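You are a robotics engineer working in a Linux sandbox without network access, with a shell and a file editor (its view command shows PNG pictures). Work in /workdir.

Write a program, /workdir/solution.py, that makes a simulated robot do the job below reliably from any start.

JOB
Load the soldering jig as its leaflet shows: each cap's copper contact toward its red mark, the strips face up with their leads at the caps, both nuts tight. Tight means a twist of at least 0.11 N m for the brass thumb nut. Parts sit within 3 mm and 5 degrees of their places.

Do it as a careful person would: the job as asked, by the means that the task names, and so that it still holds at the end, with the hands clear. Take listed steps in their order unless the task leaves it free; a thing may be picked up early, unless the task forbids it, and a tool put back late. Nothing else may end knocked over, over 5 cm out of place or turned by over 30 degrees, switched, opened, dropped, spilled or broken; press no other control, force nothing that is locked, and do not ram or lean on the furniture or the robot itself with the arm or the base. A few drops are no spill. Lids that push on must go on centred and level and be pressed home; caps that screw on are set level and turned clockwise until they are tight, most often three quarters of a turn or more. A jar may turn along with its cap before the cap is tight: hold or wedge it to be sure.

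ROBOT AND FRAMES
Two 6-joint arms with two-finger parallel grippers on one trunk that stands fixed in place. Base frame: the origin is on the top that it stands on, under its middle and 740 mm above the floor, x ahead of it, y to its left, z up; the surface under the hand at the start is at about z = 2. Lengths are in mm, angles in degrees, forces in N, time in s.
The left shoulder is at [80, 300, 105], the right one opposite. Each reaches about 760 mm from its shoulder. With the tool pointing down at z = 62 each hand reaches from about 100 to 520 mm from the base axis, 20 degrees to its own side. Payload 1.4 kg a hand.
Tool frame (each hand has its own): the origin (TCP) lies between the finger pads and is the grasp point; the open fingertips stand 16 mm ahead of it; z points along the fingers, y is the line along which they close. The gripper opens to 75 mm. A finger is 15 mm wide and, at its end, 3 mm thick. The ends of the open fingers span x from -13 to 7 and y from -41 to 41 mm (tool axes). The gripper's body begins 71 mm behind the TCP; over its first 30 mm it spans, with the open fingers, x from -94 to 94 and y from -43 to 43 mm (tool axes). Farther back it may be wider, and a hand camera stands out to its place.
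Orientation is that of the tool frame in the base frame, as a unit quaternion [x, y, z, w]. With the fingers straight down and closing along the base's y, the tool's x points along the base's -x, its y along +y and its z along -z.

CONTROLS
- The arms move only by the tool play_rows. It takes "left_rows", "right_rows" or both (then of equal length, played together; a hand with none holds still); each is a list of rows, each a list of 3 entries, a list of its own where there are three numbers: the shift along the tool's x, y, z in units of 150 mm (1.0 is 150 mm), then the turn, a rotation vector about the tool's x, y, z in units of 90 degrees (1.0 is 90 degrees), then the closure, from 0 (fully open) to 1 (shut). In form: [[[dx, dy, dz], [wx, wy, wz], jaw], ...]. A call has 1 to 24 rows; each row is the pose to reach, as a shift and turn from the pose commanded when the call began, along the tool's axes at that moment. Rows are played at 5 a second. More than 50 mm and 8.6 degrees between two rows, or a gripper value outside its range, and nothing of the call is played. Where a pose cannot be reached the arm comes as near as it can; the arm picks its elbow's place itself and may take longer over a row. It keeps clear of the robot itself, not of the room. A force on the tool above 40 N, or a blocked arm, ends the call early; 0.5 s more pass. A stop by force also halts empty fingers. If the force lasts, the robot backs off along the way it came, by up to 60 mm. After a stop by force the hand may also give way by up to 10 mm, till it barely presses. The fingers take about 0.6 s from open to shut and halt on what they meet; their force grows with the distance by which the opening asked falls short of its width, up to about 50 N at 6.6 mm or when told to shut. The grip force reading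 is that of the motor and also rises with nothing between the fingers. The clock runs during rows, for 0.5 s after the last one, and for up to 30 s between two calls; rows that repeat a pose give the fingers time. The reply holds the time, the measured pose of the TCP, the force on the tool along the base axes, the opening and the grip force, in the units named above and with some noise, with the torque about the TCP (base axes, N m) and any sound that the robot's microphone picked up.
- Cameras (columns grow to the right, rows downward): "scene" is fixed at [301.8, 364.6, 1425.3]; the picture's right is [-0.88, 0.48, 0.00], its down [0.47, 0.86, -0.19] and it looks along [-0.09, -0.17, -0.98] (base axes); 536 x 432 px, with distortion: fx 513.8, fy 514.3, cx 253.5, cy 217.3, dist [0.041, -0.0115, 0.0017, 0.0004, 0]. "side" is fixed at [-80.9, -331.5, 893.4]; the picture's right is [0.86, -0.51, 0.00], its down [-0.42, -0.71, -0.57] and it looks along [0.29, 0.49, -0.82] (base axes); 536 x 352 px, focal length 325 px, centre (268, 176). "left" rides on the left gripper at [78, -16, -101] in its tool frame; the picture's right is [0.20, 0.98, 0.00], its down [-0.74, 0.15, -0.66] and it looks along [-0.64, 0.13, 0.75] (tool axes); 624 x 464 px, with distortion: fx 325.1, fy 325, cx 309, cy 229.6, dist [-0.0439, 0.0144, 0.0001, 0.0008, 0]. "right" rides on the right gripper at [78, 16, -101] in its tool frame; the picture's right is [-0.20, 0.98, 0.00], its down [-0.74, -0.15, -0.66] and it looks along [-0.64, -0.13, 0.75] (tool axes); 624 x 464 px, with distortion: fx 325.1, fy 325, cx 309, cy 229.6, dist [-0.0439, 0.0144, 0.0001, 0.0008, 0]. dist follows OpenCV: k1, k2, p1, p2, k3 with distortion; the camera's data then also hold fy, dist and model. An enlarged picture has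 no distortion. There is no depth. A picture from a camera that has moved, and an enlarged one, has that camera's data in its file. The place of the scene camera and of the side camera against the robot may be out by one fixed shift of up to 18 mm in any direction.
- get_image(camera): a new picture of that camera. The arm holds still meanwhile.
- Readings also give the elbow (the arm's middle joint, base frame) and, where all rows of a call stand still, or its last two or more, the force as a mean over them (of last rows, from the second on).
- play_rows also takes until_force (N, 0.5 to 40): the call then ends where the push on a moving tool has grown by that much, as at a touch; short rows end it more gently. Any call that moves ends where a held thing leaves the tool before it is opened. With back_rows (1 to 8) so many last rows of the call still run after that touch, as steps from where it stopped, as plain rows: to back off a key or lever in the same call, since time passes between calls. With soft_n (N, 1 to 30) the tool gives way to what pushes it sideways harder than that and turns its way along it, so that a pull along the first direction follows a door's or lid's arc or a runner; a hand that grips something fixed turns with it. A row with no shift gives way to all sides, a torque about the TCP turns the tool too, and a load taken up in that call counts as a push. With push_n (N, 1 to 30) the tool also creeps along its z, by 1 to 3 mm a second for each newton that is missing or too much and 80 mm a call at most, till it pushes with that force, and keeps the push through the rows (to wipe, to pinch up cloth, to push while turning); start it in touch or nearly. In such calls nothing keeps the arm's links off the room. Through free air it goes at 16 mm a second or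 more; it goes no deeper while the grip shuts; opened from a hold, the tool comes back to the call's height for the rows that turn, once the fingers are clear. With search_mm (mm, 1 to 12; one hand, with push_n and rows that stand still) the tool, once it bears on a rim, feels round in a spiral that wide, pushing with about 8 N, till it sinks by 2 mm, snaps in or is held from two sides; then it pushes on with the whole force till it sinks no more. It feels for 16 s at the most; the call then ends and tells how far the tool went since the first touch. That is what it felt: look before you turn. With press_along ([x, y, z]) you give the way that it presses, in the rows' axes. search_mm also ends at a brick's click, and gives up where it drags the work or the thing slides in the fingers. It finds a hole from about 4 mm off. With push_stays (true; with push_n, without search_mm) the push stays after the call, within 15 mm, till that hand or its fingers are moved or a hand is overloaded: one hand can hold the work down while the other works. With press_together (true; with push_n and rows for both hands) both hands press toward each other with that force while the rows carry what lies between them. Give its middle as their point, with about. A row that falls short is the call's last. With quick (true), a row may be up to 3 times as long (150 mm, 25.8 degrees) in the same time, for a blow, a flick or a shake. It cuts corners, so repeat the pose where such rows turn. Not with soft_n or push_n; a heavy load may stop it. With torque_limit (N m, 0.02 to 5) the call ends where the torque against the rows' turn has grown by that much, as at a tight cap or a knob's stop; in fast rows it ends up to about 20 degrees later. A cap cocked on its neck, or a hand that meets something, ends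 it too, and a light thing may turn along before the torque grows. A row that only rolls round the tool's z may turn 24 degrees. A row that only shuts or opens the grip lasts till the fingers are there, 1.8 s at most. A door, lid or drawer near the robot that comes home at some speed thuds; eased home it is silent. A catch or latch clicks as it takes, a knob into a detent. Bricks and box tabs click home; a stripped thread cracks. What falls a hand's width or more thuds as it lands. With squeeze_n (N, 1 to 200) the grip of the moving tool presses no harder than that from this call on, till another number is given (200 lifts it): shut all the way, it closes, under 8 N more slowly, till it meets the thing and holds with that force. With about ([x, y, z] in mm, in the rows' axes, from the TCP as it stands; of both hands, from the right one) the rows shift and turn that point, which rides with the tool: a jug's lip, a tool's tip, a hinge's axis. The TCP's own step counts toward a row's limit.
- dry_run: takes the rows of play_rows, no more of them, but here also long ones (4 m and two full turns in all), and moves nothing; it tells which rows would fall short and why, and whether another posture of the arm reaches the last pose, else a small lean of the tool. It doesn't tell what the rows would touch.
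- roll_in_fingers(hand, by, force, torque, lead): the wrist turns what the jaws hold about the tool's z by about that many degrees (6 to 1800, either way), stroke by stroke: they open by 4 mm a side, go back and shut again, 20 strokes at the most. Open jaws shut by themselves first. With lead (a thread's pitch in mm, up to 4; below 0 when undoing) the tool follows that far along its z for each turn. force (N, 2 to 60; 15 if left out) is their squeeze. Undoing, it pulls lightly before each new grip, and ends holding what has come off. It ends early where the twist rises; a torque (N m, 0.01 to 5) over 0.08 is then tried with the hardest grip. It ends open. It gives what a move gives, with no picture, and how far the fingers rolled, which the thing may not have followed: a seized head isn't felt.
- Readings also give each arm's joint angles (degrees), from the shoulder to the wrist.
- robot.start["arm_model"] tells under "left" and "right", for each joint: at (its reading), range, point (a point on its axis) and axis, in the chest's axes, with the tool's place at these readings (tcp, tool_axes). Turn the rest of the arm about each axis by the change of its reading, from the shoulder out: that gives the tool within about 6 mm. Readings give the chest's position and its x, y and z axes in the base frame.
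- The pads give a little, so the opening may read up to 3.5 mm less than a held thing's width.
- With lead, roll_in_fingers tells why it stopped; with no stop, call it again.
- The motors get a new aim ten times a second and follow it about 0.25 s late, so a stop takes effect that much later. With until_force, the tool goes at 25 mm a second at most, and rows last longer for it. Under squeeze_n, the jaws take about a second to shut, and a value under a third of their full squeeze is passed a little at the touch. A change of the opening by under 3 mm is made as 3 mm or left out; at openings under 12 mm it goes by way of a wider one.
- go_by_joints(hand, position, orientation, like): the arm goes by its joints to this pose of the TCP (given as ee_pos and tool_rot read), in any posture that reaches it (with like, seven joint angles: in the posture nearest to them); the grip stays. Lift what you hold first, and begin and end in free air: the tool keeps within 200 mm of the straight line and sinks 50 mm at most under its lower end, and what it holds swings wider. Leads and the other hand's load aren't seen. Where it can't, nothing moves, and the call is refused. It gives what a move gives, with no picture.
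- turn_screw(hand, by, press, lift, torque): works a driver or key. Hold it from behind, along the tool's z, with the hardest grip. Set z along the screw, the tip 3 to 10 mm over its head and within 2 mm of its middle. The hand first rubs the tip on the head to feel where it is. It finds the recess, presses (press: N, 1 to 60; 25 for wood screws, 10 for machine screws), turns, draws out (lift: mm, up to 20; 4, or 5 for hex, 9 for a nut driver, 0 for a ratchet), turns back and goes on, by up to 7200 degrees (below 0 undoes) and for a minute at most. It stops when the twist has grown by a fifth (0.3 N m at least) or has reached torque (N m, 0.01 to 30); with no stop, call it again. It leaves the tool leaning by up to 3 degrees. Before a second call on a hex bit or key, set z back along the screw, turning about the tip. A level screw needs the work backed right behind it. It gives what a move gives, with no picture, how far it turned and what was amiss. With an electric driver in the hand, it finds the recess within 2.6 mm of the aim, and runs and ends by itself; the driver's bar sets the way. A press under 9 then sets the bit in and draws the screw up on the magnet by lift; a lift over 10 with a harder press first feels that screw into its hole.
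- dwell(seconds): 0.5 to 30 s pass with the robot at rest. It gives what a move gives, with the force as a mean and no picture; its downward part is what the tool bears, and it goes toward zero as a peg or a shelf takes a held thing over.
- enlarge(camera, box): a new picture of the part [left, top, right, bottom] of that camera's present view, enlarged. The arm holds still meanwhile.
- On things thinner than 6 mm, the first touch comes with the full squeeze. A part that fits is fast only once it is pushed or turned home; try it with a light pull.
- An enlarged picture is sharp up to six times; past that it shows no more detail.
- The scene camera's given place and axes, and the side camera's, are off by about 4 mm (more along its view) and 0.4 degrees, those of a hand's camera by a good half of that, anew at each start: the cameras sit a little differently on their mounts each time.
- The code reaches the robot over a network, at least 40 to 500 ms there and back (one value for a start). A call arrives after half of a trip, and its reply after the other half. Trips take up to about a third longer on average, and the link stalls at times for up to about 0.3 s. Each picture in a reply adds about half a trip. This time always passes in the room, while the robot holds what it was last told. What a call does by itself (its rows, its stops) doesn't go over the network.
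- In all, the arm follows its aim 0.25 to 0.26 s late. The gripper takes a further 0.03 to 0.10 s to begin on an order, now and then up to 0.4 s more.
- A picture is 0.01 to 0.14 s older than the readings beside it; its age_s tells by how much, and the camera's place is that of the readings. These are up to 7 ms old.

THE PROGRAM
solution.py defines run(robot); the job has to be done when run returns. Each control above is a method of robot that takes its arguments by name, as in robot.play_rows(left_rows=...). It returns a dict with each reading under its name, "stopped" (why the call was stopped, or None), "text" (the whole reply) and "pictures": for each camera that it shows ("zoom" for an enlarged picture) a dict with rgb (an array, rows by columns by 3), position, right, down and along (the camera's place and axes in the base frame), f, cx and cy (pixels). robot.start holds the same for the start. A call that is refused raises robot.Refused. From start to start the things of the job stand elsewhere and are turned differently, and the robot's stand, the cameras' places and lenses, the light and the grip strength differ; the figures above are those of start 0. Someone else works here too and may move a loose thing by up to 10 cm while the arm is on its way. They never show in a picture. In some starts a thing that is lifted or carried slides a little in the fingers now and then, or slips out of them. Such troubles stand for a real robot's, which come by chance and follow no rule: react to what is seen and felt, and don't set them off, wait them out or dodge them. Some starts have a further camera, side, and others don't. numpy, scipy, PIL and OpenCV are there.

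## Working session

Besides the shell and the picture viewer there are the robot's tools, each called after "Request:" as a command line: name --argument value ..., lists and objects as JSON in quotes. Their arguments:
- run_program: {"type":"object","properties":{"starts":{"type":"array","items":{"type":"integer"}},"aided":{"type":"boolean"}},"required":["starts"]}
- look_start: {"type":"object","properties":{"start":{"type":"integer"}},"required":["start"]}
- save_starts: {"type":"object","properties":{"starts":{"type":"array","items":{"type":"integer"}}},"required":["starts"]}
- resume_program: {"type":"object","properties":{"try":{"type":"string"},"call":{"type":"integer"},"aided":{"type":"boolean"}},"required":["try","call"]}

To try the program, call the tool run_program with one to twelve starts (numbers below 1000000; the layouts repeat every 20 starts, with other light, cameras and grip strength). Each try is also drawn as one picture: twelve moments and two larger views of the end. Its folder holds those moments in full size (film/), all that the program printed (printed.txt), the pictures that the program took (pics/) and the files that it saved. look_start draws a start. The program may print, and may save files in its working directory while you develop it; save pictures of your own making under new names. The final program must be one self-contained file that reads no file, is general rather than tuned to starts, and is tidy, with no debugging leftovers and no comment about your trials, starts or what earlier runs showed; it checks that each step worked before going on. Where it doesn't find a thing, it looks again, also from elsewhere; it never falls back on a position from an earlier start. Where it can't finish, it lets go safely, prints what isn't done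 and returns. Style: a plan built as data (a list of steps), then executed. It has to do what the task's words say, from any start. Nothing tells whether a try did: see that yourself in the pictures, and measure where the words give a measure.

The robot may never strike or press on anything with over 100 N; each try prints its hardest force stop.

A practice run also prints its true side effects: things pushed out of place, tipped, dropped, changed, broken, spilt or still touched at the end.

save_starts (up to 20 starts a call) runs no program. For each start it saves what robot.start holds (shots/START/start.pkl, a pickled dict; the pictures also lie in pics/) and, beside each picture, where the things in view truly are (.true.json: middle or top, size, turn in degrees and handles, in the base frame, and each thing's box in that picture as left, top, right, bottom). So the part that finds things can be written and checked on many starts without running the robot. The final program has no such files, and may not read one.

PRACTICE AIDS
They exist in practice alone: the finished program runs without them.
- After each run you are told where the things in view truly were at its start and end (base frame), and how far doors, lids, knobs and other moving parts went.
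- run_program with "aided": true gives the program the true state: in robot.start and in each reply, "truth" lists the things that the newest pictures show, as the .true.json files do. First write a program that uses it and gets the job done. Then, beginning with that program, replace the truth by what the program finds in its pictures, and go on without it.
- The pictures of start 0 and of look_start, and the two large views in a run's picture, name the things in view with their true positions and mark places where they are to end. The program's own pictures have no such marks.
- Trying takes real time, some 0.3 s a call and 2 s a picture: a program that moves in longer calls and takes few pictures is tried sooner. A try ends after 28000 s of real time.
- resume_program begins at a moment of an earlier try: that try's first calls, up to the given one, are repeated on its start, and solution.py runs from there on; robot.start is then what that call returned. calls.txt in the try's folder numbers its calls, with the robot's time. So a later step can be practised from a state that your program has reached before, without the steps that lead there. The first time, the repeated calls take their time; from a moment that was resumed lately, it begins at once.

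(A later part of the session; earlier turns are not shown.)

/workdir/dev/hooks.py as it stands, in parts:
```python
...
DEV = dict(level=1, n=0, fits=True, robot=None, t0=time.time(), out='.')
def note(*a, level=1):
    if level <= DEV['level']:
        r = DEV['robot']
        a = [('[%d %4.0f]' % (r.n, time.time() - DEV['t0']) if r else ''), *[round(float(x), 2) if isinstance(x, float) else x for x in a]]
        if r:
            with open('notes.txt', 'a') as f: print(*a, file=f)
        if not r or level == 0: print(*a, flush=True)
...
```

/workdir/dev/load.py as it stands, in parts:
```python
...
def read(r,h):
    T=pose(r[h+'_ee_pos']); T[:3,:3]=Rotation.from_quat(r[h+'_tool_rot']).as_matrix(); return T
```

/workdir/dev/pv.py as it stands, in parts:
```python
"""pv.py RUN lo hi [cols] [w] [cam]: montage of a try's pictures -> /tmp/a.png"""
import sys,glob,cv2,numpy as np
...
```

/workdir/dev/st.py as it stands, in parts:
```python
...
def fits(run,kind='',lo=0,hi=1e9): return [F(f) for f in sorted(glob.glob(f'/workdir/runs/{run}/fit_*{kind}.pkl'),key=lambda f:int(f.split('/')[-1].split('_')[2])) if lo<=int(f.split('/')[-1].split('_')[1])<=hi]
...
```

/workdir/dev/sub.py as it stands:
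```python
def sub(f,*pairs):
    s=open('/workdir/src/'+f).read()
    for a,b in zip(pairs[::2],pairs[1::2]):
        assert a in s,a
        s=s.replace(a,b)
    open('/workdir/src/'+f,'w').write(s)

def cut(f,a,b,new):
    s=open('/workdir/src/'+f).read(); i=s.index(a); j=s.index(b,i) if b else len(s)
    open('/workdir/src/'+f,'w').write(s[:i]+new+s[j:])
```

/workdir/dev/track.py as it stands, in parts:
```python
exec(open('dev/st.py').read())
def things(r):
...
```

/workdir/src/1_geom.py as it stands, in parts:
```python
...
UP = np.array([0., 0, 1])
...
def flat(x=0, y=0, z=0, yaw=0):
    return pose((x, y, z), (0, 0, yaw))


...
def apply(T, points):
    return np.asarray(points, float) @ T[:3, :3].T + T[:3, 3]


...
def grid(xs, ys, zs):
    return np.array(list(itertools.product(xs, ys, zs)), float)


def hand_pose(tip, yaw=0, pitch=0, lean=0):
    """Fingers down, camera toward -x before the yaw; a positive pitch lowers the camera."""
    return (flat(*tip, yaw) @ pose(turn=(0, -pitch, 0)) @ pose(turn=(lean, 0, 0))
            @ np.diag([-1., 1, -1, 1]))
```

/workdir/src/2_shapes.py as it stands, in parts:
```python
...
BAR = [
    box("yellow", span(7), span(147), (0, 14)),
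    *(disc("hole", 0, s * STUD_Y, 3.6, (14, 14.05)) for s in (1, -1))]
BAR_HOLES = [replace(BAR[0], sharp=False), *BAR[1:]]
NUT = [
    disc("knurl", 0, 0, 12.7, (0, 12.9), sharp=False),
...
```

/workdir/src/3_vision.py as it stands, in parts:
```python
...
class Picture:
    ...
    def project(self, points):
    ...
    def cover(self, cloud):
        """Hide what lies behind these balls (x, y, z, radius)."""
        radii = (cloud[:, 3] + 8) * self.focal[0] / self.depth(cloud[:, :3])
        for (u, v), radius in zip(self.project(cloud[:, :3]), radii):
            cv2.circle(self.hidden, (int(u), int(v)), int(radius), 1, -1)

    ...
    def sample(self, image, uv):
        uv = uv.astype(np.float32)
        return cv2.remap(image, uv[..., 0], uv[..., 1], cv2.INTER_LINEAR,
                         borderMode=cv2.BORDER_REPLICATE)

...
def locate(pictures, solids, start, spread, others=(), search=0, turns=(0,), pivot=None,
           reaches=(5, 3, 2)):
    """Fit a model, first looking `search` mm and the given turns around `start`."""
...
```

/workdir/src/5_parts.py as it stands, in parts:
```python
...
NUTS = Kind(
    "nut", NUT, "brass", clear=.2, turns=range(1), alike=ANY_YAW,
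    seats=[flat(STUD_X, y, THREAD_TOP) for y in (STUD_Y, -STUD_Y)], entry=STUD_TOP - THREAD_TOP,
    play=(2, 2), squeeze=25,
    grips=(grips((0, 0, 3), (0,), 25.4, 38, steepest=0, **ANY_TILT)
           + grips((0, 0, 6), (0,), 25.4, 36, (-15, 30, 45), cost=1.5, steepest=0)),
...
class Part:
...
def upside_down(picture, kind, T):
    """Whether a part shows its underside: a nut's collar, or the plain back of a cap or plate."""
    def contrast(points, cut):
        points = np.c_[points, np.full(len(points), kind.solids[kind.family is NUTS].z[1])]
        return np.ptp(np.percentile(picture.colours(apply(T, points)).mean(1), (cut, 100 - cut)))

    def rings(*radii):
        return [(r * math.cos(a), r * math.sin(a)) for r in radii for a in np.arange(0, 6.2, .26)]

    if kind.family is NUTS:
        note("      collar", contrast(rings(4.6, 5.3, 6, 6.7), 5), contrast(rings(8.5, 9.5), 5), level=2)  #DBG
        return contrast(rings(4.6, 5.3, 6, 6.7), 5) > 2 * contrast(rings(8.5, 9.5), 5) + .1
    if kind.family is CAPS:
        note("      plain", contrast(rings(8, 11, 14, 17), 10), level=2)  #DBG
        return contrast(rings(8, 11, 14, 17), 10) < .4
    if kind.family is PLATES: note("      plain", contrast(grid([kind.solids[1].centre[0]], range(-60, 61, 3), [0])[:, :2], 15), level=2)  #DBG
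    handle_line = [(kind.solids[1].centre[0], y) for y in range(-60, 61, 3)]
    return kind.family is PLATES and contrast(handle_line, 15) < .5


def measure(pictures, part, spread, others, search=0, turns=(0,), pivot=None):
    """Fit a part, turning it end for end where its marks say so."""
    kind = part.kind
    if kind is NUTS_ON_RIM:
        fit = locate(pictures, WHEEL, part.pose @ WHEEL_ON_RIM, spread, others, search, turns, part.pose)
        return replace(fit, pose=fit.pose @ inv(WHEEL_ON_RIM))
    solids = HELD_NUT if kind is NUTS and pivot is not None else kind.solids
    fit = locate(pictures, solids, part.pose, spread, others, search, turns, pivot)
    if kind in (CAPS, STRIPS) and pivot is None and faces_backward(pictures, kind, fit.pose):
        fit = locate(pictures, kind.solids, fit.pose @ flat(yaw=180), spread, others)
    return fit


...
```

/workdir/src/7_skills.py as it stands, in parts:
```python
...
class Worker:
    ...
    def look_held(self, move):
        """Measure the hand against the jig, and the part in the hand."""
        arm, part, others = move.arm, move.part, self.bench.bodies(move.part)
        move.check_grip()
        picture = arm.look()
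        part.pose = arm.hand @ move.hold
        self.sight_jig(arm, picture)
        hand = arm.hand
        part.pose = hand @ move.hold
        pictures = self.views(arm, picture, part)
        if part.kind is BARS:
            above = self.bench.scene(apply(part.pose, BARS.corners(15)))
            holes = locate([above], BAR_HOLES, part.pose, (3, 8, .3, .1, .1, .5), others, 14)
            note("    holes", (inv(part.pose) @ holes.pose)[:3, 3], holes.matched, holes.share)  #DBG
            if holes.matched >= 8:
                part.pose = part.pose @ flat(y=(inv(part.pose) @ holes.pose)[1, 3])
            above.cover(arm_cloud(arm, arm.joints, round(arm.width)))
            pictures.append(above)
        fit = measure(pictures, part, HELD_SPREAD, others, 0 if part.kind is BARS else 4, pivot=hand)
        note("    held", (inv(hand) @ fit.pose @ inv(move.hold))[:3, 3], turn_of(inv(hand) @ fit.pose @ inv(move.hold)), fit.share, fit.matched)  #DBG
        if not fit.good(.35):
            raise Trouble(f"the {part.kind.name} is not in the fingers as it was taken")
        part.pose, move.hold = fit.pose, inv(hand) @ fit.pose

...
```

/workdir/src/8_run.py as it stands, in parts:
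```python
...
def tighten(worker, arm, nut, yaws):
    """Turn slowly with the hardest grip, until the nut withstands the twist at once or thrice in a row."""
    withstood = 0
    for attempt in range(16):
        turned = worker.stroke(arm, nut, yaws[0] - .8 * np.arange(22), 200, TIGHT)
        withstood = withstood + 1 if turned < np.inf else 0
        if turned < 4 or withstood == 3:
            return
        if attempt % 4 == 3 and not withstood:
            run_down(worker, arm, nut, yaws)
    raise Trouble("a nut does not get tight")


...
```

```bash
cd /workdir && ls runs | tail -40 && ls runs/*/fit_*BAR_HOLES.pkl | awk -F/ '{print $2}' | sort | uniq -c && cat dev/hooks.py | head -120
```

```text
032_start38
032_start39
033_start29
034_start29
035_start29
036_start40
036_start41
036_start42
036_start43
036_start44
036_start45
036_start46
036_start47
036_start48
036_start49
036_start50
036_start57
037_start40
037_start41
037_start43
037_start44
037_start47
037_start50
038_start41
039_start41
040_start41
041_start41
042_start43
043_start60
043_start61
043_start62
043_start63
043_start64
043_start65
043_start66
043_start67
043_start68
043_start69
043_start70
043_start71
      2 027_start0
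      2 027_start10
      2 027_start16
      2 027_start4
      2 027_start5
      2 027_start8
      2 028_start0
      2 028_start1
      2 028_start10
      3 028_start14
      6 028_start16
      7 028_start17
      2 028_start19
      2 028_start2
      2 028_start3
      2 028_start5
      4 028_start7
      4 028_start8
      2 029_start19
      2 031_start16
      2 032_start23
      2 032_start24
      2 032_start26
      2 032_start29
     10 032_start31
      2 032_start32
      2 032_start33
      2 032_start34
      2 032_start35
      4 032_start36
      2 032_start38
      2 032_start39
      6 041_start41
      2 043_start60
      2 043_start61
      2 043_start62
      2 043_start63
      6 043_start64
      2 043_start65
      3 043_start66
      2 043_start67
      4 043_start68
      2 043_start69
      2 043_start70
      2 043_start71
np.set_printoptions(precision=2, suppress=True, linewidth=170)
import pickle, time, os
DEV = dict(level=1, n=0, fits=True, robot=None, t0=time.time(), out='.')
def note(*a, level=1):
    if level <= DEV['level']:
        r = DEV['robot']
        a = [('[%d %4.0f]' % (r.n, time.time() - DEV['t0']) if r else ''), *[round(float(x), 2) if isinstance(x, float) else x for x in a]]
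        if r:
            with open('notes.txt', 'a') as f: print(*a, file=f)
        if not r or level == 0: print(*a, flush=True)
def overlay(picture, edges_of, fit, s=1.5):
    gain = min(2., 110 / picture.rgb.mean())
    im = cv2.resize(np.clip(picture.rgb * gain, 0, 255).astype(np.uint8), None, fx=s, fy=s, interpolation=cv2.INTER_CUBIC)
    e = edges_of(picture, fit.pose)
    if len(e.uv):
        o, f = match_edges(picture, e, 2)
        for uv, ok in zip(e.uv, f & (abs(o) < 1.2)):
            cv2.circle(im, tuple(((uv + .5) * s - .5).round().astype(int)), 1, (0, 255, 0) if ok else (255, 0, 255), -1)
    return im
def name_of(solids): return 'JIG' if solids[0] is JIG[0] else next((k for k, v in globals().items() if v is solids and k.isupper()), 'X')
def dev_fit(pictures, edges_of, fit, solids, args):
    DEV['last'] = (pictures, edges_of, fit)
    if DEV['fits']:
        DEV['n'] += 1
        ps = [dict({k: v for k, v in p.__dict__.items() if k not in ('rgb', 'log', 'hidden')}, rgb=cv2.imencode('.jpg', p.rgb, [1, 97])[1], hidden=cv2.imencode('.png', p.hidden)[1]) for p in pictures]
        args = dict(args, others=[(name_of(o), T) for o, T in args['others']], extra=[s.__dict__ for s in solids[len(JIG):]] if solids[0] is JIG[0] else [])
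        pickle.dump((ps, args, fit.pose, fit.share), open('fit_%03d_%03d_%s.pkl' % (DEV['robot'].n, DEV['n'], name_of(solids)), 'wb'))
class Rec:
    """Counts calls and keeps the replies."""
    def __init__(s, robot, keep=True):
        s.r, s.start, s.Refused, s.n, s.keep = robot, robot.start, robot.Refused, 0, keep
        s.log = [('start', {}, robot.start)]; DEV['robot'] = s
    def __getattr__(s, name):
        def f(**k):
            r = getattr(s.r, name)(**k); s.n += 1
            s.log.append((name, k, r if s.keep else {a: b for a, b in r.items() if a != 'pictures'}))
            return r
        return f
    def save(s): pickle.dump(s.log, open('log.pkl', 'wb')); pickle.dump(TRACE, open('trace.pkl', 'wb'))
import io, base64, zlib, traceback
def _named():
    d = {}
    for i, k in enumerate((*KINDS, NUTS_ON_RIM, UPTURNED_NUTS, UPTURNED_CAPS, UPTURNED_PLATES)):
        d['kind', i] = k
        for j, g in enumerate((*k.grips, *k.catches)): d['grip', i, j] = g
    for c in (Worker, Bench, Arm, Calibration, Part, Picture, Move): d['class', c.__name__] = c
    return d
def dump_state(w):
    ids = {id(v): k for k, v in _named().items()}; ids[id(w.robot)] = ('robot',)
    class P(pickle.Pickler):
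        def persistent_id(s, o): return ids.get(id(o))
    keep = [a.reply for a in w.arms]; ov = w.bench.overview
    for a in w.arms: a.reply = {k: v for k, v in a.reply.items() if k != 'pictures'}
    w.bench.overview = None
    small = None if ov is None else {k: v for k, v in ov.__dict__.items() if k not in ('rgb', 'log', 'hidden')}
    ft = w.bench.first_tiles; w.bench.first_tiles = ft and [pack(p) for p in ft]
    f = io.BytesIO(); P(f).dump((w, small)); w.bench.overview = ov; w.bench.first_tiles = ft
    for a, r in zip(w.arms, keep): a.reply = r
    return f.getvalue()
def load_state(data, robot):
    named = _named(); named['robot',] = robot
    class U(pickle.Unpickler):
        def persistent_load(s, k): return named[k]
    w, small = U(io.BytesIO(data)).load()
    ft = getattr(w.bench, 'first_tiles', None); w.bench.first_tiles = ft and [unpack(d) for d in ft]
    for a in w.arms:
        if not hasattr(a, 'target'): a.target = a.joints; a.bias = np.zeros(6)
        a.idle = 0.
    if small: w.bench.overview = Picture.__new__(Picture); w.bench.overview.__dict__.update(small, hidden=np.zeros(small["size"][::-1], np.uint8))
    return w
def checkpoint(w, tag=''):
    n = w.robot.n
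    open('state_%03d.pkl' % n, 'wb').write(dump_state(w)); note('== checkpoint', n, tag)
STATE = []
def resumed(R):
    if not STATE: return None
    ws = [(n, load_state(zlib.decompress(base64.b64decode(b)), R)) for n, b in STATE]
    now = R.dwell(seconds=.5)['time']
    n, w = min(ws, key=lambda nw: abs(max(a.reply['time'] for a in nw[1].arms) - now + 2)); R.n = n + 1
    return w
def truth(word, near=None):
    """Things of the newest reply that has a truth."""
    for l in DEV['robot'].log[::-1]:
        if 'truth' in l[2]:
            t = l[2]['truth']; t = t['things'] if isinstance(t, dict) else t
            t = [x for x in t if word in x['name']]
            if near is not None: t = sorted(t, key=lambda x: norm(np.array(x['centre'][:2]) - near[:2]))[:1]
            return [(x['centre'], x['yaw'], x['tilt'], x['foot_top_z']) for x in t]

TRACE = []
def dev_trace(a, options):
    TRACE.append(dict(n=DEV['robot'].n, side=a.side, aim=joints_for(a.side, a.aim), q=a.joints, bias=a.bias.copy(), trail=a.trail.copy(), opt=options,
                      F=np.array(a.reply[a.side + '_contact_force']), M=np.array(a.reply[a.side + '_wrist_torque'])))
def extras(r): return {k: v for k, v in r.items() if v is not None and not k.startswith(('left_', 'right_', 'chest')) and k not in ('text', 'pictures', 'truth', 'time')}

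def dev_truth(kind, T):
    if 'aided' not in DEV: return ''
    return truth(kind.family.name.split()[-1], T[:3, 3] - DEV['aided'])
def dev_look(w, tag, kind, T):
    w.bench.scene(apply(T, kind.corners(90)))
    note('    ', tag, T[:3, 3] - DEV.get('aided', 0), dev_truth(kind, T))

def pack(p): return dict({k: v for k, v in p.__dict__.items() if k not in ('rgb', 'log', 'hidden')}, rgb=cv2.imencode('.jpg', p.rgb, [1, 92])[1], hidden=cv2.imencode('.png', p.hidden)[1])
def unpack(d):
    p = Picture.__new__(Picture); p.__dict__.update(d); p.rgb = cv2.imdecode(d['rgb'], 1); p.hidden = cv2.imdecode(d['hidden'], 0)
    p.log = np.log(cv2.GaussianBlur(p.rgb.astype(np.float32), (0, 0), .6) + 12); return p
```

```bash
mkdir -p /tmp/w && cd /workdir && cat dev/load.py && cat > /tmp/w/h1.py <<'EOF'
exec(open('dev/st.py').read())
runs=sorted({f.split('/')[1] for f in glob.glob('runs/*/fit_*BAR_HOLES.pkl')})
tiles=[]
for run in runs:
    if run<'032': continue
    for f in fits(run,'BAR_HOLES'):
        T=f.args['start']; p=f.pics[0]
        off=(inv(T)@f.pose)[:3,3]
        row=[]
        for s in (1,-1):
            xs,ys=np.meshgrid(np.arange(-14,14,.4), s*135+np.arange(-24,24,.4))
            pts=apply(T,np.dstack([xs,ys,np.full(xs.shape,14.)]))
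            im=p.sample(p.rgb,p.project(pts)).copy()
            im=np.clip(im*1.4,0,255).astype(np.uint8)
            cv2.circle(im,(int((off[0]+14)/.4),int((off[1]+24)/.4)),9,(0,255,0),1)
            row.append(im)
        t=np.hstack(row+[np.zeros((120,6,3),np.uint8)])
        cv2.putText(t,run[-2:]+':%d'%f.n,(2,12),0,.4,(255,0,255))
        tiles.append(t)
print(len(tiles))
n=10
while len(tiles)%n: tiles.append(tiles[0]*0)
cv2.imwrite('/tmp/a.png',np.vstack([np.hstack(tiles[i:i+n]) for i in range(0,len(tiles),n)])[...,::-1])
EOF
OPENBLAS_NUM_THREADS=1 python3 /tmp/w/h1.py
```

```text
import glob,pickle,json,time,sys
for f in sorted(glob.glob('/workdir/src/[0-9]_*.py')): exec(compile(open(f).read(),f,'exec'))
exec(open("/workdir/dev/hooks.py").read()); DEV["fits"]=False; DEV["out"]="/tmp"
exec(open('/workdir/dev/mont.py').read())
np.set_printoptions(precision=2,suppress=True,linewidth=170)
br=lambda im,g=1.6:np.clip(im*float(g),0,255).astype(np.uint8)
def read(r,h):
    T=pose(r[h+'_ee_pos']); T[:3,:3]=Rotation.from_quat(r[h+'_tool_rot']).as_matrix(); return T
71
```

View /tmp/a.png

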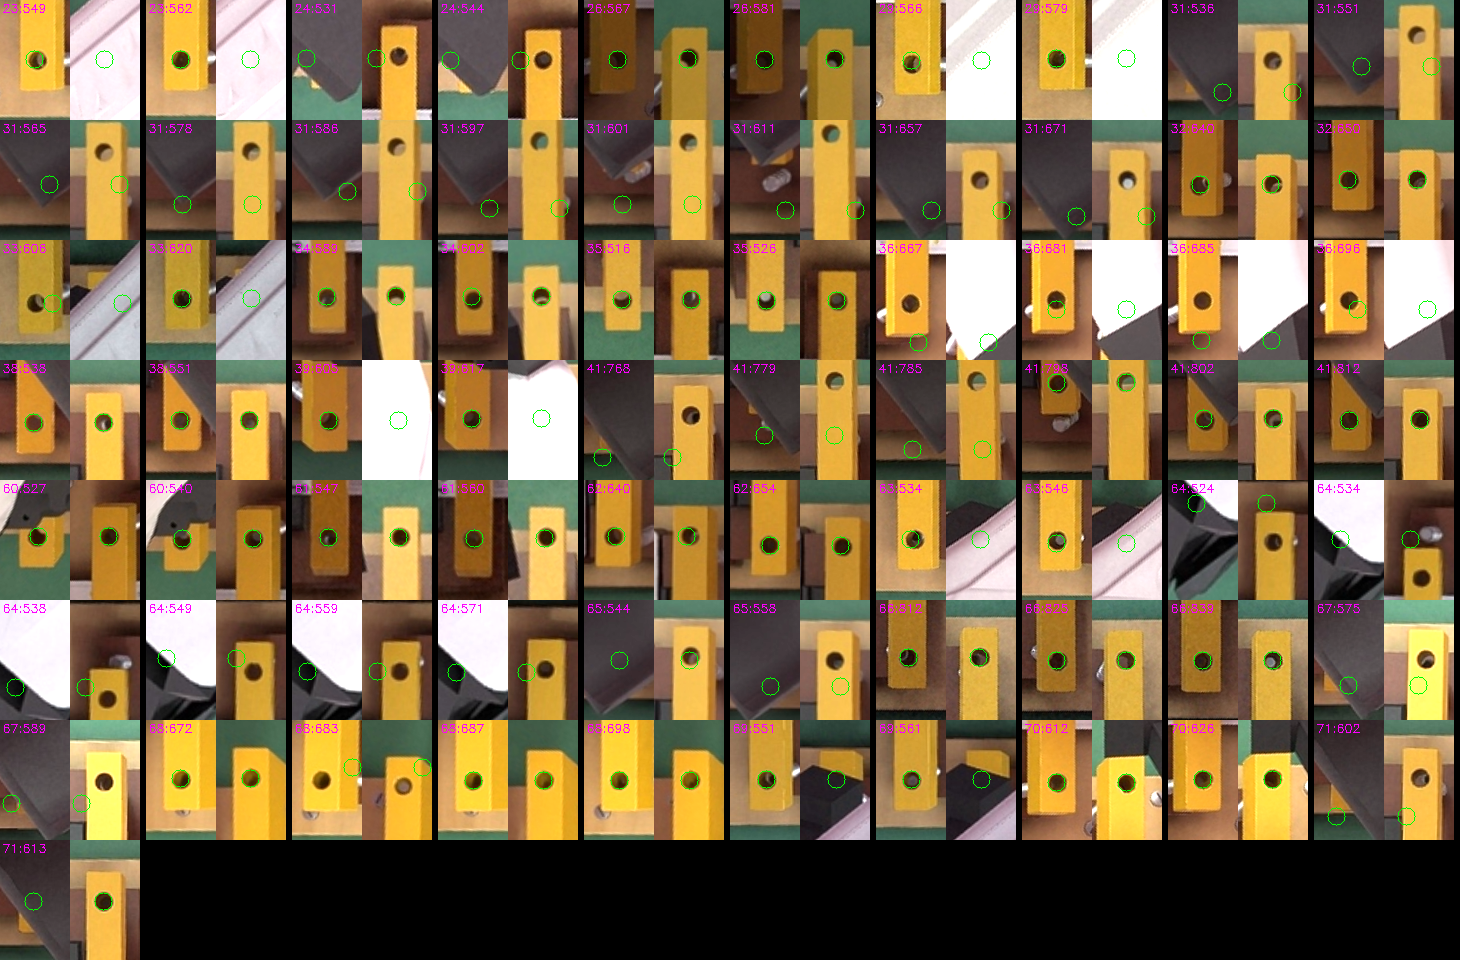

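```bash
cd /workdir && cat > /tmp/w/h2.py <<'EOF'
exec(open('dev/st.py').read())
def ring(*radii):
    return np.array([(r * math.cos(a), r * math.sin(a), 0) for r in radii for a in np.arange(0, 6.2, .26)])
def holes(picture,T):
    def yellow(points):
        red, _, blue = picture.sample(picture.rgb.astype(np.float32), picture.project(apply(T, points))).transpose(2,0,1)
        return red-blue
    out=[]
    shifts = grid(np.arange(-4, 4.1, .4), np.arange(-20, 20.1, .25), [0])
    for hole in BAR[1:]:
        inner, outer = (yellow((shifts + (*hole.centre, 14))[:, None] + ring(r)) for r in (2.9, 4.3))
        score = (outer - inner).mean(1) - outer.std(1)
        i=score.argmax()
        out.append((shifts[i], score[i], score[i]/(outer[i].mean()+10), outer[i].mean()))
    return out
runs=sorted({f.split('/')[1] for f in glob.glob('runs/*/fit_*BAR_HOLES.pkl')})
tiles=[]
for run in runs:
    for f in fits(run,'BAR_HOLES'):
        T=f.args['start']; p=f.pics[0]
        off=(inv(T)@f.pose)[:3,3]
        t0=time.time(); o=holes(p,T); dt=time.time()-t0
        print(run,f.n,off[:2].round(1),'|',' | '.join('%s %4.0f %5.2f %3.0f'%(a[:2].round(1),b,c,d) for a,b,c,d in o))
        if run<'032': continue
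        row=[]
        for s,(sh,sc,rel,_) in zip((1,-1),o):
            xs,ys=np.meshgrid(np.arange(-14,14,.4), s*135+np.arange(-24,24,.4))
            pts=apply(T,np.dstack([xs,ys,np.full(xs.shape,14.)]))
            im=p.sample(p.rgb,p.project(pts)).copy()
            im=np.clip(im*1.4,0,255).astype(np.uint8)
            cv2.circle(im,(int((sh[0]+14)/.4),int((sh[1]+24)/.4)),10,(0,255,0) if sc>25 else (255,0,0),1)
            row.append(im)
        t=np.hstack(row+[np.zeros((120,6,3),np.uint8)])
        cv2.putText(t,run[-2:]+':%d'%f.n,(2,12),0,.4,(255,0,255))
        tiles.append(t)
print(len(tiles),dt)
n=10
while len(tiles)%n: tiles.append(tiles[0]*0)
cv2.imwrite('/tmp/a.png',np.vstack([np.hstack(tiles[i:i+n]) for i in range(0,len(tiles),n)])[...,::-1])
EOF
OPENBLAS_NUM_THREADS=1 python3 /tmp/w/h2.py | sed 's/  */ /g; s/_start/_/'
```

```text
027_0 470 [-8.8 -4.3] | [ 4. -10.5] 0 0.00 4 | [1.2 1. ] 48 0.45 98
027_0 480 [-8.5 2.5] | [ -0. -13.8] 0 0.02 3 | [-0. 4.] 52 0.48 98
027_10 490 [0.5 2.9] | [0.4 2.8] 51 0.36 132 | [ 2.8 -0.8] -0 -0.01 0
027_10 504 [-0.6 2.8] | [-0.4 3. ] 59 0.42 130 | [2.4 3.2] 0 0.03 1
027_16 479 [-0.8 1.5] | [-0. 1.5] 48 0.44 99 | [-2.8 15. ] 1 0.01 115
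027_16 491 [-0.7 -0.6] | [-0.4 -0.8] 50 0.45 101 | [ -0.4 -16.5] 1 0.07 3
027_4 456 [-0.1 1.1] | [ 1.6 -13.8] 0 0.01 4 | [0.4 0.2] 50 0.45 103
027_4 468 [-0.2 -0.1] | [ 4. -1.8] 0 0.01 4 | [-0.4 0. ] 57 0.49 105
027_5 525 [ 4.4 -1.2] | [-4. 0.2] 0 0.00 6 | [ 0.4 -1. ] 38 0.40 85
027_5 537 [2.1 5.7] | [-3.6 4.2] 0 0.00 6 | [-0.4 0.5] 42 0.45 84
027_8 459 [0.5 0.5] | [-2.8 2.2] 0 0.01 2 | [0.4 0.5] 45 0.39 103
027_8 469 [ 1.3 -0.7] | [ 4. 18.8] 0 -0.12 -13 | [ 0.4 -0.5] 47 0.42 102
028_0 611 [-5.1 -1.4] | [ 2.4 -16.8] 0 0.00 4 | [1.2 1. ] 46 0.43 98
028_0 622 [0.1 0.2] | [ 2. -8.2] 0 0.00 4 | [-0. 0.2] 53 0.49 98
028_1 531 [-0. -1.5] | [-0. -1.2] 33 0.39 74 | [-0. -2.5] 30 0.33 81
028_1 543 [0.1 0.1] | [0.4 0.2] 35 0.41 75 | [-0.4 0. ] 38 0.42 79
028_10 481 [-0.5 2.1] | [-0.8 2.2] 54 0.38 134 | [ 2. 16.] 0 0.02 -0
028_10 492 [ 0.5 -0.6] | [ 0.8 -0.5] 61 0.44 128 | [-4. 14.] -0 -0.00 -1
028_14 503 [ 0.3 -17.2] | [ 0.4 -17.2] 46 0.44 95 | [4. 0.] 0 0.00 21
028_14 542 [ -0.1 -15.6] | [ -0. -15.5] 47 0.44 97 | [ -0. -16.5] 40 0.36 101
028_14 554 [-0.5 -0. ] | [-0.4 0. ] 48 0.46 96 | [-0.4 -0.2] 55 0.49 104
028_16 562 [-0.2 0.5] | [-0.8 0.5] 46 0.42 101 | [-0. 18.2] 0 0.00 116
028_16 574 [-4.8 13.9] | [-2. 0.5] 50 0.48 93 | [ 4. -16.] -1 -0.04 3
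028_16 578 [-2.5 1.3] | [-2.4 1.2] 47 0.43 100 | [ 4. -6.5] 0 0.03 2
028_16 589 [ 1.2 -0.5] | [ 1.6 -0.8] 50 0.45 101 | [ 0.8 -7.8] 1 0.08 2
028_16 593 [-2. 0.6] | [-2. 0.5] 48 0.43 100 | [-2.8 14.5] 1 0.00 116
028_16 605 [-0.5 -0.7] | [-0. -0.8] 50 0.45 101 | [ -1.2 -14. ] 0 0.01 1
028_17 614 [8.4 3.2] | [ 2.4 -6.2] 1 0.03 12 | [-0.4 0. ] 42 0.37 103
028_17 626 [7.9 0.9] | [ 1.6 14.2] 0 0.01 8 | [-0. -3.2] 40 0.36 102
028_17 637 [7.3 0.6] | [-0.8 -2. ] 0 0.02 12 | [ 0.4 -3.5] 42 0.37 102
028_17 648 [ 6.2 -1.2] | [ 2.4 18.5] 0 0.01 8 | [-0.4 -3.8] 42 0.37 104
028_17 661 [ 6.9 -1.1] | [ 0.8 -9.8] 0 0.01 11 | [-0.4 -3.2] 43 0.38 102
028_17 670 [ 8.6 -4. ] | [-0.8 -6. ] 0 0.01 11 | [-0.4 -3.8] 42 0.37 102
028_17 682 [ 7.7 -0.2] | [ 2.8 16. ] 0 0.01 8 | [-0. -3.8] 45 0.40 103
028_19 516 [0.3 1.1] | [0.4 1. ] 34 0.37 82 | [ 3.2 -14.2] 0 0.02 1
028_19 528 [-0.1 -0.1] | [-0. 0.] 40 0.43 83 | [-1.2 -5.2] 0 0.01 2
028_2 474 [-8.3 13. ] | [-0. -1.2] 56 0.46 113 | [ -2. -13.5] 1 0.07 1
028_2 486 [ 0.3 -0.5] | [ 0.4 -0.5] 58 0.50 107 | [ 4. -4.8] 1 0.06 2
028_3 508 [0. 0.] | [1.6 2.5] 61 0.43 133 | [-3.2 10.2] 1 0.02 21
028_3 521 [ 0.1 -2.6] | [-0.4 -1. ] 60 0.43 131 | [2. 6.2] 1 0.02 21
028_5 465 [-0. -0.] | [ -0.8 -20. ] 0 0.00 6 | [-0. -1.] 38 0.41 84
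028_5 477 [-0.4 0.4] | [ -4. -20.] 0 0.00 6 | [-0.4 0.5] 42 0.45 84
028_7 524 [-2.7 15.1] | [ -4. -17.8] -0 -0.00 8 | [-0. 1.5] 54 0.45 108
028_7 536 [-0.6 -3.1] | [ -0.4 -15.8] -0 -0.00 8 | [-0.4 0.2] 59 0.50 107
028_7 544 [ 0.1 -0.1] | [ 3.6 -18. ] 0 0.00 8 | [-0. 0.] 56 0.48 108
028_7 556 [-8.2 7.5] | [ -3.6 -10.5] 0 0.01 8 | [-0. 0.] 59 0.50 108
028_8 477 [-0.2 -0.3] | [-4. 1.2] 1 0.04 2 | [ 0.4 -0.2] 47 0.41 105
028_8 489 [ 0.6 -0.3] | [0.4 1. ] 0 0.01 1 | [ 0.8 -0.2] 51 0.44 105
028_8 515 [1.2 0.2] | [ 2. -6.] 1 0.04 5 | [0.8 0.2] 47 0.41 105
028_8 527 [ 1.7 -0.5] | [ -2.8 -11. ] -0 -0.01 5 | [ 1.2 -0.5] 49 0.43 104
029_19 851 [ 1.1 -0.9] | [ 1.2 -0.8] 45 0.39 106 | [ 4. 16.8] -0 -0.01 -6
029_19 861 [-0.3 -0.2] | [-0.4 0. ] 52 0.45 105 | [ 2. 15.] -0 -0.04 -6
031_16 588 [-0.5 0.5] | [-0.4 0.5] 52 0.45 106 | [ -0. -13.2] 0 0.03 2
031_16 598 [-0.3 -0.1] | [-0. 0.] 53 0.44 109 | [-3.2 17.2] 0 0.00 125
032_23 549 [-0. -0.2] | [0.8 0. ] 54 0.39 128 | [-2.8 18.8] 0 0.02 9
032_23 562 [-0.1 -0.1] | [-0. 0.] 61 0.45 125 | [-0.4 5. ] 0 0.00 9
032_24 531 [-8.1 -0.4] | [ -1.6 -15.2] 0 0.03 4 | [ 0.4 -1.5] 52 0.42 115
032_24 544 [-8.8 0.1] | [3.2 2.2] 1 0.07 5 | [-0. -0.2] 56 0.45 115
032_26 567 [-0.4 -0.2] | [-0.4 -0.2] 24 0.37 55 | [-0. -1.] 42 0.46 82
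032_26 581 [-0.1 -0.1] | [-0. 0.] 26 0.41 54 | [-0. -0.5] 42 0.47 80
032_29 566 [0. 0.] | [0.4 1.8] 52 0.41 116 | [ 1.6 19.2] 0 0.01 7
032_29 579 [-0.2 -0.4] | [-0.4 -0.2] 59 0.47 116 | [ 2.8 15.8] 0 0.03 8
032_31 536 [ 7.9 12.9] | [1.2 7.2] 0 0.03 4 | [-0.4 0.2] 40 0.38 97
032_31 551 [5.1 2.8] | [-0. -3.2] 0 0.00 3 | [ -1.2 -10. ] 34 0.30 102
032_31 565 [5.8 1.8] | [-0.4 -2.5] 0 0.01 4 | [ -0.4 -11.2] 33 0.30 100
032_31 578 [0.5 9.9] | [-4. -4.5] 0 0.00 4 | [ -0. -11.5] 35 0.32 99
032_31 586 [8.4 4.6] | [-0.4 2. ] 0 0.01 8 | [ -0.4 -13.5] 34 0.31 100
032_31 597 [ 6.8 11.3] | [ 1.2 -10.2] 0 0.01 4 | [ -1.6 -15.8] 48 0.44 100
032_31 601 [1.2 9.7] | [ -4. -20.] -0 -0.03 4 | [ -0.4 -15.2] 40 0.37 99
032_31 611 [ 8.2 12.3] | [2.4 1.5] 2 0.06 22 | [ -1.6 -18.5] 48 0.45 98
032_31 657 [ 8. 12.2] | [-2.8 -3.2] 0 0.02 4 | [-0.4 0. ] 38 0.35 99
032_31 671 [ 7.9 14.7] | [-0.4 0. ] 0 0.00 3 | [-0. 0.] 47 0.44 96
032_32 640 [-0.8 1.7] | [-1.6 2. ] 44 0.45 88 | [-0. 1.5] 49 0.44 103
032_32 650 [-0.4 -0.2] | [-0. -0.2] 44 0.45 88 | [-0.8 -0.2] 55 0.49 101
032_33 606 [6.8 1.3] | [0.4 1.2] 43 0.43 90 | [-0.4 4.8] 0 0.05 -5
032_33 620 [ 0.3 -0.4] | [ 0.4 -0.5] 48 0.49 87 | [-2.4 16.8] 0 0.05 -7
032_34 589 [-0.3 -1.3] | [-0. -1.] 35 0.37 85 | [-0.8 -1.8] 32 0.29 99
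032_34 602 [-0.6 -1.4] | [0.4 0. ] 36 0.36 89 | [-0.8 -1.5] 33 0.31 98
032_35 516 [ 1. -0.2] | [1.6 0. ] 40 0.36 102 | [ 0.4 -0.2] 52 0.47 102
032_35 526 [0.7 0.3] | [0.4 0.2] 51 0.48 97 | [1.2 0.5] 52 0.47 102
032_36 667 [ 3.2 17.1] | [-0.4 1.2] 61 0.46 122 | [ 0.4 -19.5] 0 0.00 11
032_36 681 [-0.2 3.8] | [-0.4 0. ] 61 0.47 120 | [ 3.2 19.2] 0 0.00 5
032_36 685 [-0.7 16.2] | [-0.4 0. ] 58 0.43 123 | [-2.4 2. ] 0 0.00 12
032_36 696 [3.4 3.7] | [-0. 0.] 62 0.47 121 | [-4. 19.8] 0 0.00 6
032_38 538 [-0.5 0.9] | [-0.4 1. ] 44 0.36 112 | [-0.8 1. ] 54 0.41 122
032_38 551 [-0.5 0.1] | [-0. 0.2] 50 0.41 112 | [-0.8 0. ] 56 0.42 123
032_39 605 [0.7 0.4] | [0.8 0.5] 36 0.37 88 | [ 3.6 12.2] 0 0.02 11
032_39 617 [-0.5 -0.5] | [-0.4 -0.5] 44 0.44 89 | [3.2 5.5] 0 0.02 10
041_41 768 [-6.4 15.1] | [-0. -5.2] 0 0.01 6 | [ 0.8 -2. ] 51 0.46 100
041_41 779 [-0.3 6.3] | [ -1.2 -16.5] -0 -0.00 6 | [ -0.4 -15.8] 46 0.41 103
041_41 785 [ 0.5 11.9] | [ -0.4 -17.8] 0 0.00 6 | [ -2. -15.8] 51 0.45 104
041_41 798 [ -0.1 -14.8] | [ 0.4 -14.5] 32 0.37 75 | [ -0.4 -15.2] 46 0.40 104
041_41 802 [ 0.3 -0.6] | [0.8 0.2] 38 0.43 79 | [-0. -0.5] 53 0.47 103
041_41 812 [0.1 0.1] | [-0. 0.] 39 0.44 79 | [ 0.4 -0.8] 58 0.52 101
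043_60 527 [ 1.2 -1.5] | [ 0.8 -1. ] 15 0.15 93 | [ 1.6 -1.5] 47 0.44 96
043_60 540 [ 0.6 -0.5] | [ 3.6 19.8] 0 0.10 -6 | [ 0.8 -0.5] 47 0.44 96
043_61 547 [ 0.6 -1.1] | [ 0.4 -1. ] 31 0.37 73 | [ 1.2 -1.2] 36 0.34 96
043_61 560 [ 0.5 -0.6] | [-0.4 -0.5] 26 0.32 72 | [ 1.2 -1.2] 41 0.38 97
043_62 640 [-0.9 -1.6] | [-2.4 -1.5] 47 0.41 105 | [ 0.4 -1.8] 40 0.38 94
043_62 654 [2.2 2.3] | [1.6 2. ] 49 0.44 100 | [2.8 2.8] 46 0.45 93
043_63 534 [-0. -0.] | [ 1.6 -0.2] 60 0.47 116 | [3.6 2. ] 0 0.01 12
043_63 546 [-0.1 1.3] | [-0. 0.] 68 0.54 116 | [1.2 3.5] 0 0.00 12
043_64 524 [ -2.5 -14.6] | [-2. 2.5] -0 -0.01 -1 | [-0. 0.5] 44 0.41 96
043_64 534 [-3.6 -0.4] | [ -4. -13.5] 0 0.00 -4 | [ 0.8 15.2] 43 0.39 101
043_64 538 [-7.9 10.8] | [-4. 2.5] 0 0.01 -3 | [ 0.8 15.5] 42 0.39 100
043_64 549 [-5.9 -0.6] | [ 0.4 -1.2] 0 0.04 -3 | [0.8 4.5] 40 0.37 98
043_64 559 [-7.8 4.7] | [ -4. -20.] 0 0.00 -4 | [0.8 4.5] 38 0.36 97
043_64 571 [-6.4 4.9] | [ 1.2 -5.5] 0 0.03 -4 | [0.4 3.8] 44 0.41 97
043_65 544 [0. 0.] | [ -0.4 -11.8] 0 0.01 4 | [ 0.8 -1.8] 40 0.35 102
043_65 558 [ 2.3 10.4] | [-2.8 -5.5] 0 0.01 4 | [-0.4 0.2] 48 0.43 101
043_66 812 [-0.8 -1.1] | [-1.2 -0.8] 50 0.56 78 | [-0.4 -1.2] 61 0.56 99
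043_66 825 [-0.3 0.1] | [0.4 0.5] 43 0.49 78 | [-0.8 0. ] 53 0.48 101
043_66 839 [-0. 0.3] | [-0. 0.5] 46 0.52 78 | [-0. 0.2] 63 0.57 99
043_67 575 [-0. 10.] | [1.6 5.2] 0 0.02 4 | [ 2.8 -0.2] 64 0.47 125
043_67 589 [-9.2 9.4] | [2.8 8.2] 0 0.03 5 | [-0.4 0.8] 71 0.53 124
043_68 672 [-0.1 -0.5] | [-0. -0.2] 58 0.38 145 | [-0. -0.8] 43 0.29 137
043_68 683 [10.4 -4.8] | [-2.4 0. ] 58 0.38 142 | [2.4 2.2] 48 0.32 138
043_68 687 [0.1 0.1] | [-0. 0.2] 58 0.37 146 | [0.4 0. ] 45 0.31 136
043_68 698 [0.2 0. ] | [-0. 0.2] 58 0.38 145 | [0.4 0. ] 44 0.30 136
043_69 551 [ 0.4 -0.1] | [0.8 0. ] 45 0.42 98 | [-0.4 12.8] 1 0.06 1
043_69 561 [ 0. -0.] | [-0. 0.] 50 0.46 98 | [1.2 7. ] 0 0.04 -0
043_70 612 [-0. 1.1] | [-0. 1.] 59 0.44 124 | [-0.4 1.2] 74 0.48 145
043_70 626 [-0.1 -0.4] | [-0. -0.2] 60 0.45 123 | [-0.4 -0.5] 76 0.50 142
043_71 602 [-5.2 14.6] | [3.2 4.5] 0 0.00 6 | [ 0.4 -1. ] 55 0.48 106
043_71 613 [-0.6 0.5] | [ -2. -10.5] 0 0.02 7 | [-0.8 0.5] 58 0.50 105
71 0.019208431243896484
```

View /tmp/a.png

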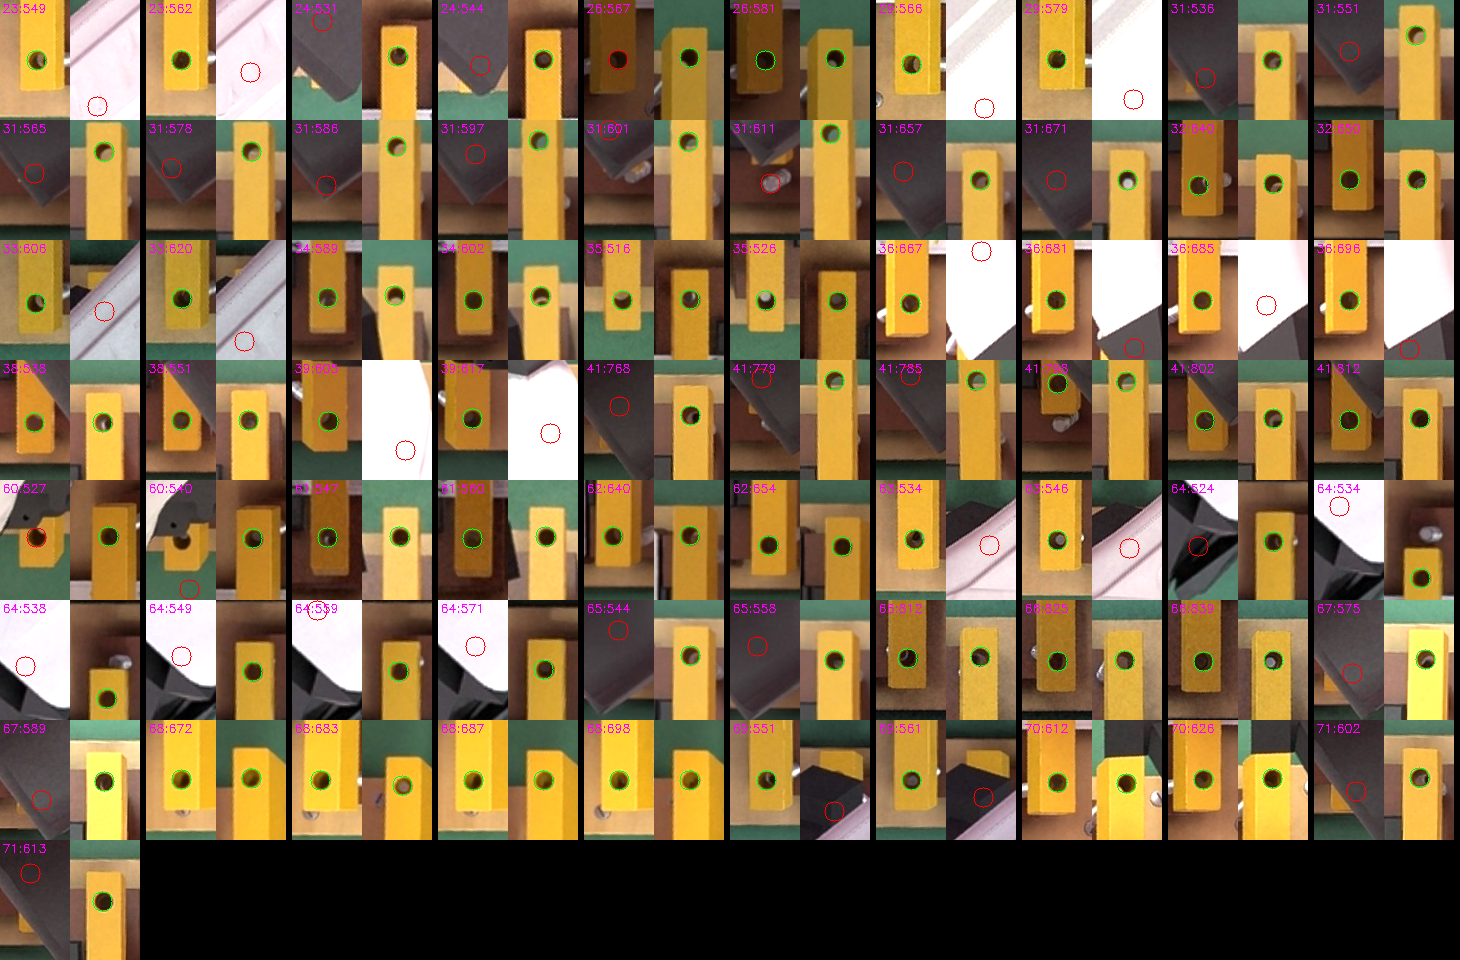

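```bash
cd /workdir && cat dev/sub.py && cat > /tmp/w/e1.py <<'EOF'
exec(open('dev/sub.py').read())
sub('2_shapes.py','BAR_HOLES = [replace(BAR[0], sharp=False), *BAR[1:]]\n','')
sub('1_geom.py','''def hand_pose(tip''','''def rings(*radii):
    return np.array([(r * math.cos(a), r * math.sin(a), 0) for r in radii for a in np.arange(0, 6.2, .26)])


def hand_pose(tip''')
sub('5_parts.py','''        points = np.c_[points, np.full(len(points), kind.solids[kind.family is NUTS].z[1])]
''','''        points = points + kind.solids[kind.family is NUTS].z[1] * UP
''','''    def rings(*radii):
        return [(r * math.cos(a), r * math.sin(a)) for r in radii for a in np.arange(0, 6.2, .26)]

''','','''range(-60, 61, 3), [0])[:, :2], 15), level=2)''','''range(-60, 61, 3), [0]), 15), level=2)''',
'''    handle_line = [(kind.solids[1].centre[0], y) for y in range(-60, 61, 3)]
''','''    handle_line = grid([kind.solids[1].centre[0]], range(-60, 61, 3), [0])
''',
'''def measure(pictures, part,''','''def shift_of_holes(picture, T):
    """How far along a bar at T its holes show as gaps in the yellow; the arm may hide either one."""
    shifts, found = grid(np.arange(-4, 4.1, .4), np.arange(-20, 20.1, .25), [0]), []
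    yellow = picture.rgb[..., 0].astype(np.float32) - picture.rgb[..., 2]
    for hole in BAR[1:]:
        points = apply(T, shifts[:, None] + (*hole.centre, hole.z[0]) + rings(2.9, 4.3))
        inner, outer = np.split(picture.sample(yellow, picture.project(points)), 2, axis=1)
        scores = (outer - inner).mean(1) - outer.std(1)
        if scores.max() > 12:
            found.append(shifts[scores.argmax(), 1])
    note("    holes", found)  #DBG
    return np.mean(found or [0])


def measure(pictures, part,''')
cut('7_skills.py','''            holes = locate([above], BAR_HOLES''','''            above.cover(''','''            part.pose = part.pose @ flat(y=shift_of_holes(above, part.pose))
''')
sub('8_run.py','''    for attempt in range(16):''','''    for attempt in range(16):''')
EOF
python3 /tmp/w/e1.py && sed -n '/def look_held/,/def line_up/p' src/7_skills.py && cat > /tmp/w/h3.py <<'EOF'
exec(open('dev/st.py').read())
BAR_HOLES=BAR; DEV['level']=0
for run in ('043_start64','032_start26','043_start60'):
    print([round(shift_of_holes(f.pics[0],f.args['start']),1) for f in fits(run,'BAR_HOLES')])
EOF
OPENBLAS_NUM_THREADS=1 python3 /tmp/w/h3.py; cat dev/plantest.py
```

```text
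def sub(f,*pairs):
    s=open('/workdir/src/'+f).read()
    for a,b in zip(pairs[::2],pairs[1::2]):
        assert a in s,a
        s=s.replace(a,b)
    open('/workdir/src/'+f,'w').write(s)

def cut(f,a,b,new):
    s=open('/workdir/src/'+f).read(); i=s.index(a); j=s.index(b,i) if b else len(s)
    open('/workdir/src/'+f,'w').write(s[:i]+new+s[j:])
    def look_held(self, move):
        """Measure the hand against the jig, and the part in the hand."""
        arm, part, others = move.arm, move.part, self.bench.bodies(move.part)
        move.check_grip()
        picture = arm.look()
        part.pose = arm.hand @ move.hold
        self.sight_jig(arm, picture)
        hand = arm.hand
        part.pose = hand @ move.hold
        pictures = self.views(arm, picture, part)
        if part.kind is BARS:
            above = self.bench.scene(apply(part.pose, BARS.corners(15)))
            part.pose = part.pose @ flat(y=shift_of_holes(above, part.pose))
            above.cover(arm_cloud(arm, arm.joints, round(arm.width)))
            pictures.append(above)
        fit = measure(pictures, part, HELD_SPREAD, others, 0 if part.kind is BARS else 4, pivot=hand)
        note("    held", (inv(hand) @ fit.pose @ inv(move.hold))[:3, 3], turn_of(inv(hand) @ fit.pose @ inv(move.hold)), fit.share, fit.matched)  #DBG
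        if not fit.good(.35):
            raise Trouble(f"the {part.kind.name} is not in the fingers as it was taken")
        part.pose, move.hold = fit.pose, inv(hand) @ fit.pose

    def line_up(self, move, place):
[np.float64(0.5), np.float64(15.2), np.float64(15.5), np.float64(4.5), np.float64(4.5), np.float64(3.8)]
[np.float64(-0.6), np.float64(-0.2)]
[np.float64(-1.2), np.float64(-0.5)]
exec(open('dev/load.py').read())
class R: pass
def bench_of(s):
    r=R(); r.start=pickle.load(open(f'shots/{s}/start.pkl','rb')); w=Worker(r); b=w.bench
    th={}
    for f in glob.glob(f'shots/{s}/pics/*.true.json'):
        for t in json.load(open(f))['things']: th[(t['name'],tuple(t['centre']))]=t
    th=list(th.values()); st=[t['centre'] for t in th if 'strip' in t['name']]
    b.jig=flat(st[0][0]-53.5,max(c[1] for c in st)+254); b.rack=b.jig@flat(68,-316); b.leaflet=b.jig@flat(280,0)
    for t in th:
        n,c,y=t['name'],t['centre'],t['yaw']
        if 'switch cap' in n: b.parts.append(Part(CAPS,flat(*c[:2],2,y+180)))
        if 'strip' in n: b.parts.append(Part(STRIPS,flat(c[0]+14.5,c[1],24,0)))
        if 'plate' in n: b.parts.append(Part(PLATES,flat(*c[:2],2,y+90)@flat(7,0)))
        if 'bar' in n: b.parts.append(Part(BARS,flat(*c[:2],2,y+90)))
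        if 'nut' in n: b.parts.append(Part(NUTS,flat(*c[:2],2,0)))
        if 'jig leaflet' in n: b.leaflet=flat(*c[:2],0,y+90)@flat(-96.5)
    return w
if __name__=='__main__':
  for s in map(int,sys.argv[1:]):
    w=bench_of(s); b=w.bench; o=[]; t0=time.time()
    for k in KINDS:
        for i in range(len(k.seats)):
            for leg in range(3):
                L=b.loose(k)
                if not L: break
                m=best_move(b,w.arms,k,())
                if m is None:
                    o.append('!!%s%s'%(k.name.split()[-1],[apply(inv(b.jig),p.pose[:3,3])[:2].round().tolist() for p in L])); L[0].pose=b.jig@k.seats[i]; L[0].seat=i; break
                p=m.part; pitch=90-np.degrees(np.arccos(m.grip.hand[2,0])); g=''
                a=m.arm; a.joints=a.calibration.joints(raised(m.origin@m.grip.hand,15))
                try: route_to(a,raised(m.goal@m.grip.hand,k.entry+16),b.room(p),round(m.grip.width),(k,inv(m.grip.hand)))
                except Trouble: g='NOWAY'
                o.append('%s%s%.0f/p%d%s%s%s'%(k.name.split()[-1][0],m.arm.side[0].upper(),m.cost,round(-pitch),'l'*int(abs(m.grip.hand[2,1])>.05)+'o'*int(k is BARS and abs(m.grip.hand[1,3])>5),'' if m.seat is not None else '>',g)); p.pose=m.goal
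                if m.seat is not None: p.seat=i; break
    print(s,b.jig[:2,3],*o,'%.0fs'%(time.time()-t0),flush=True)
```

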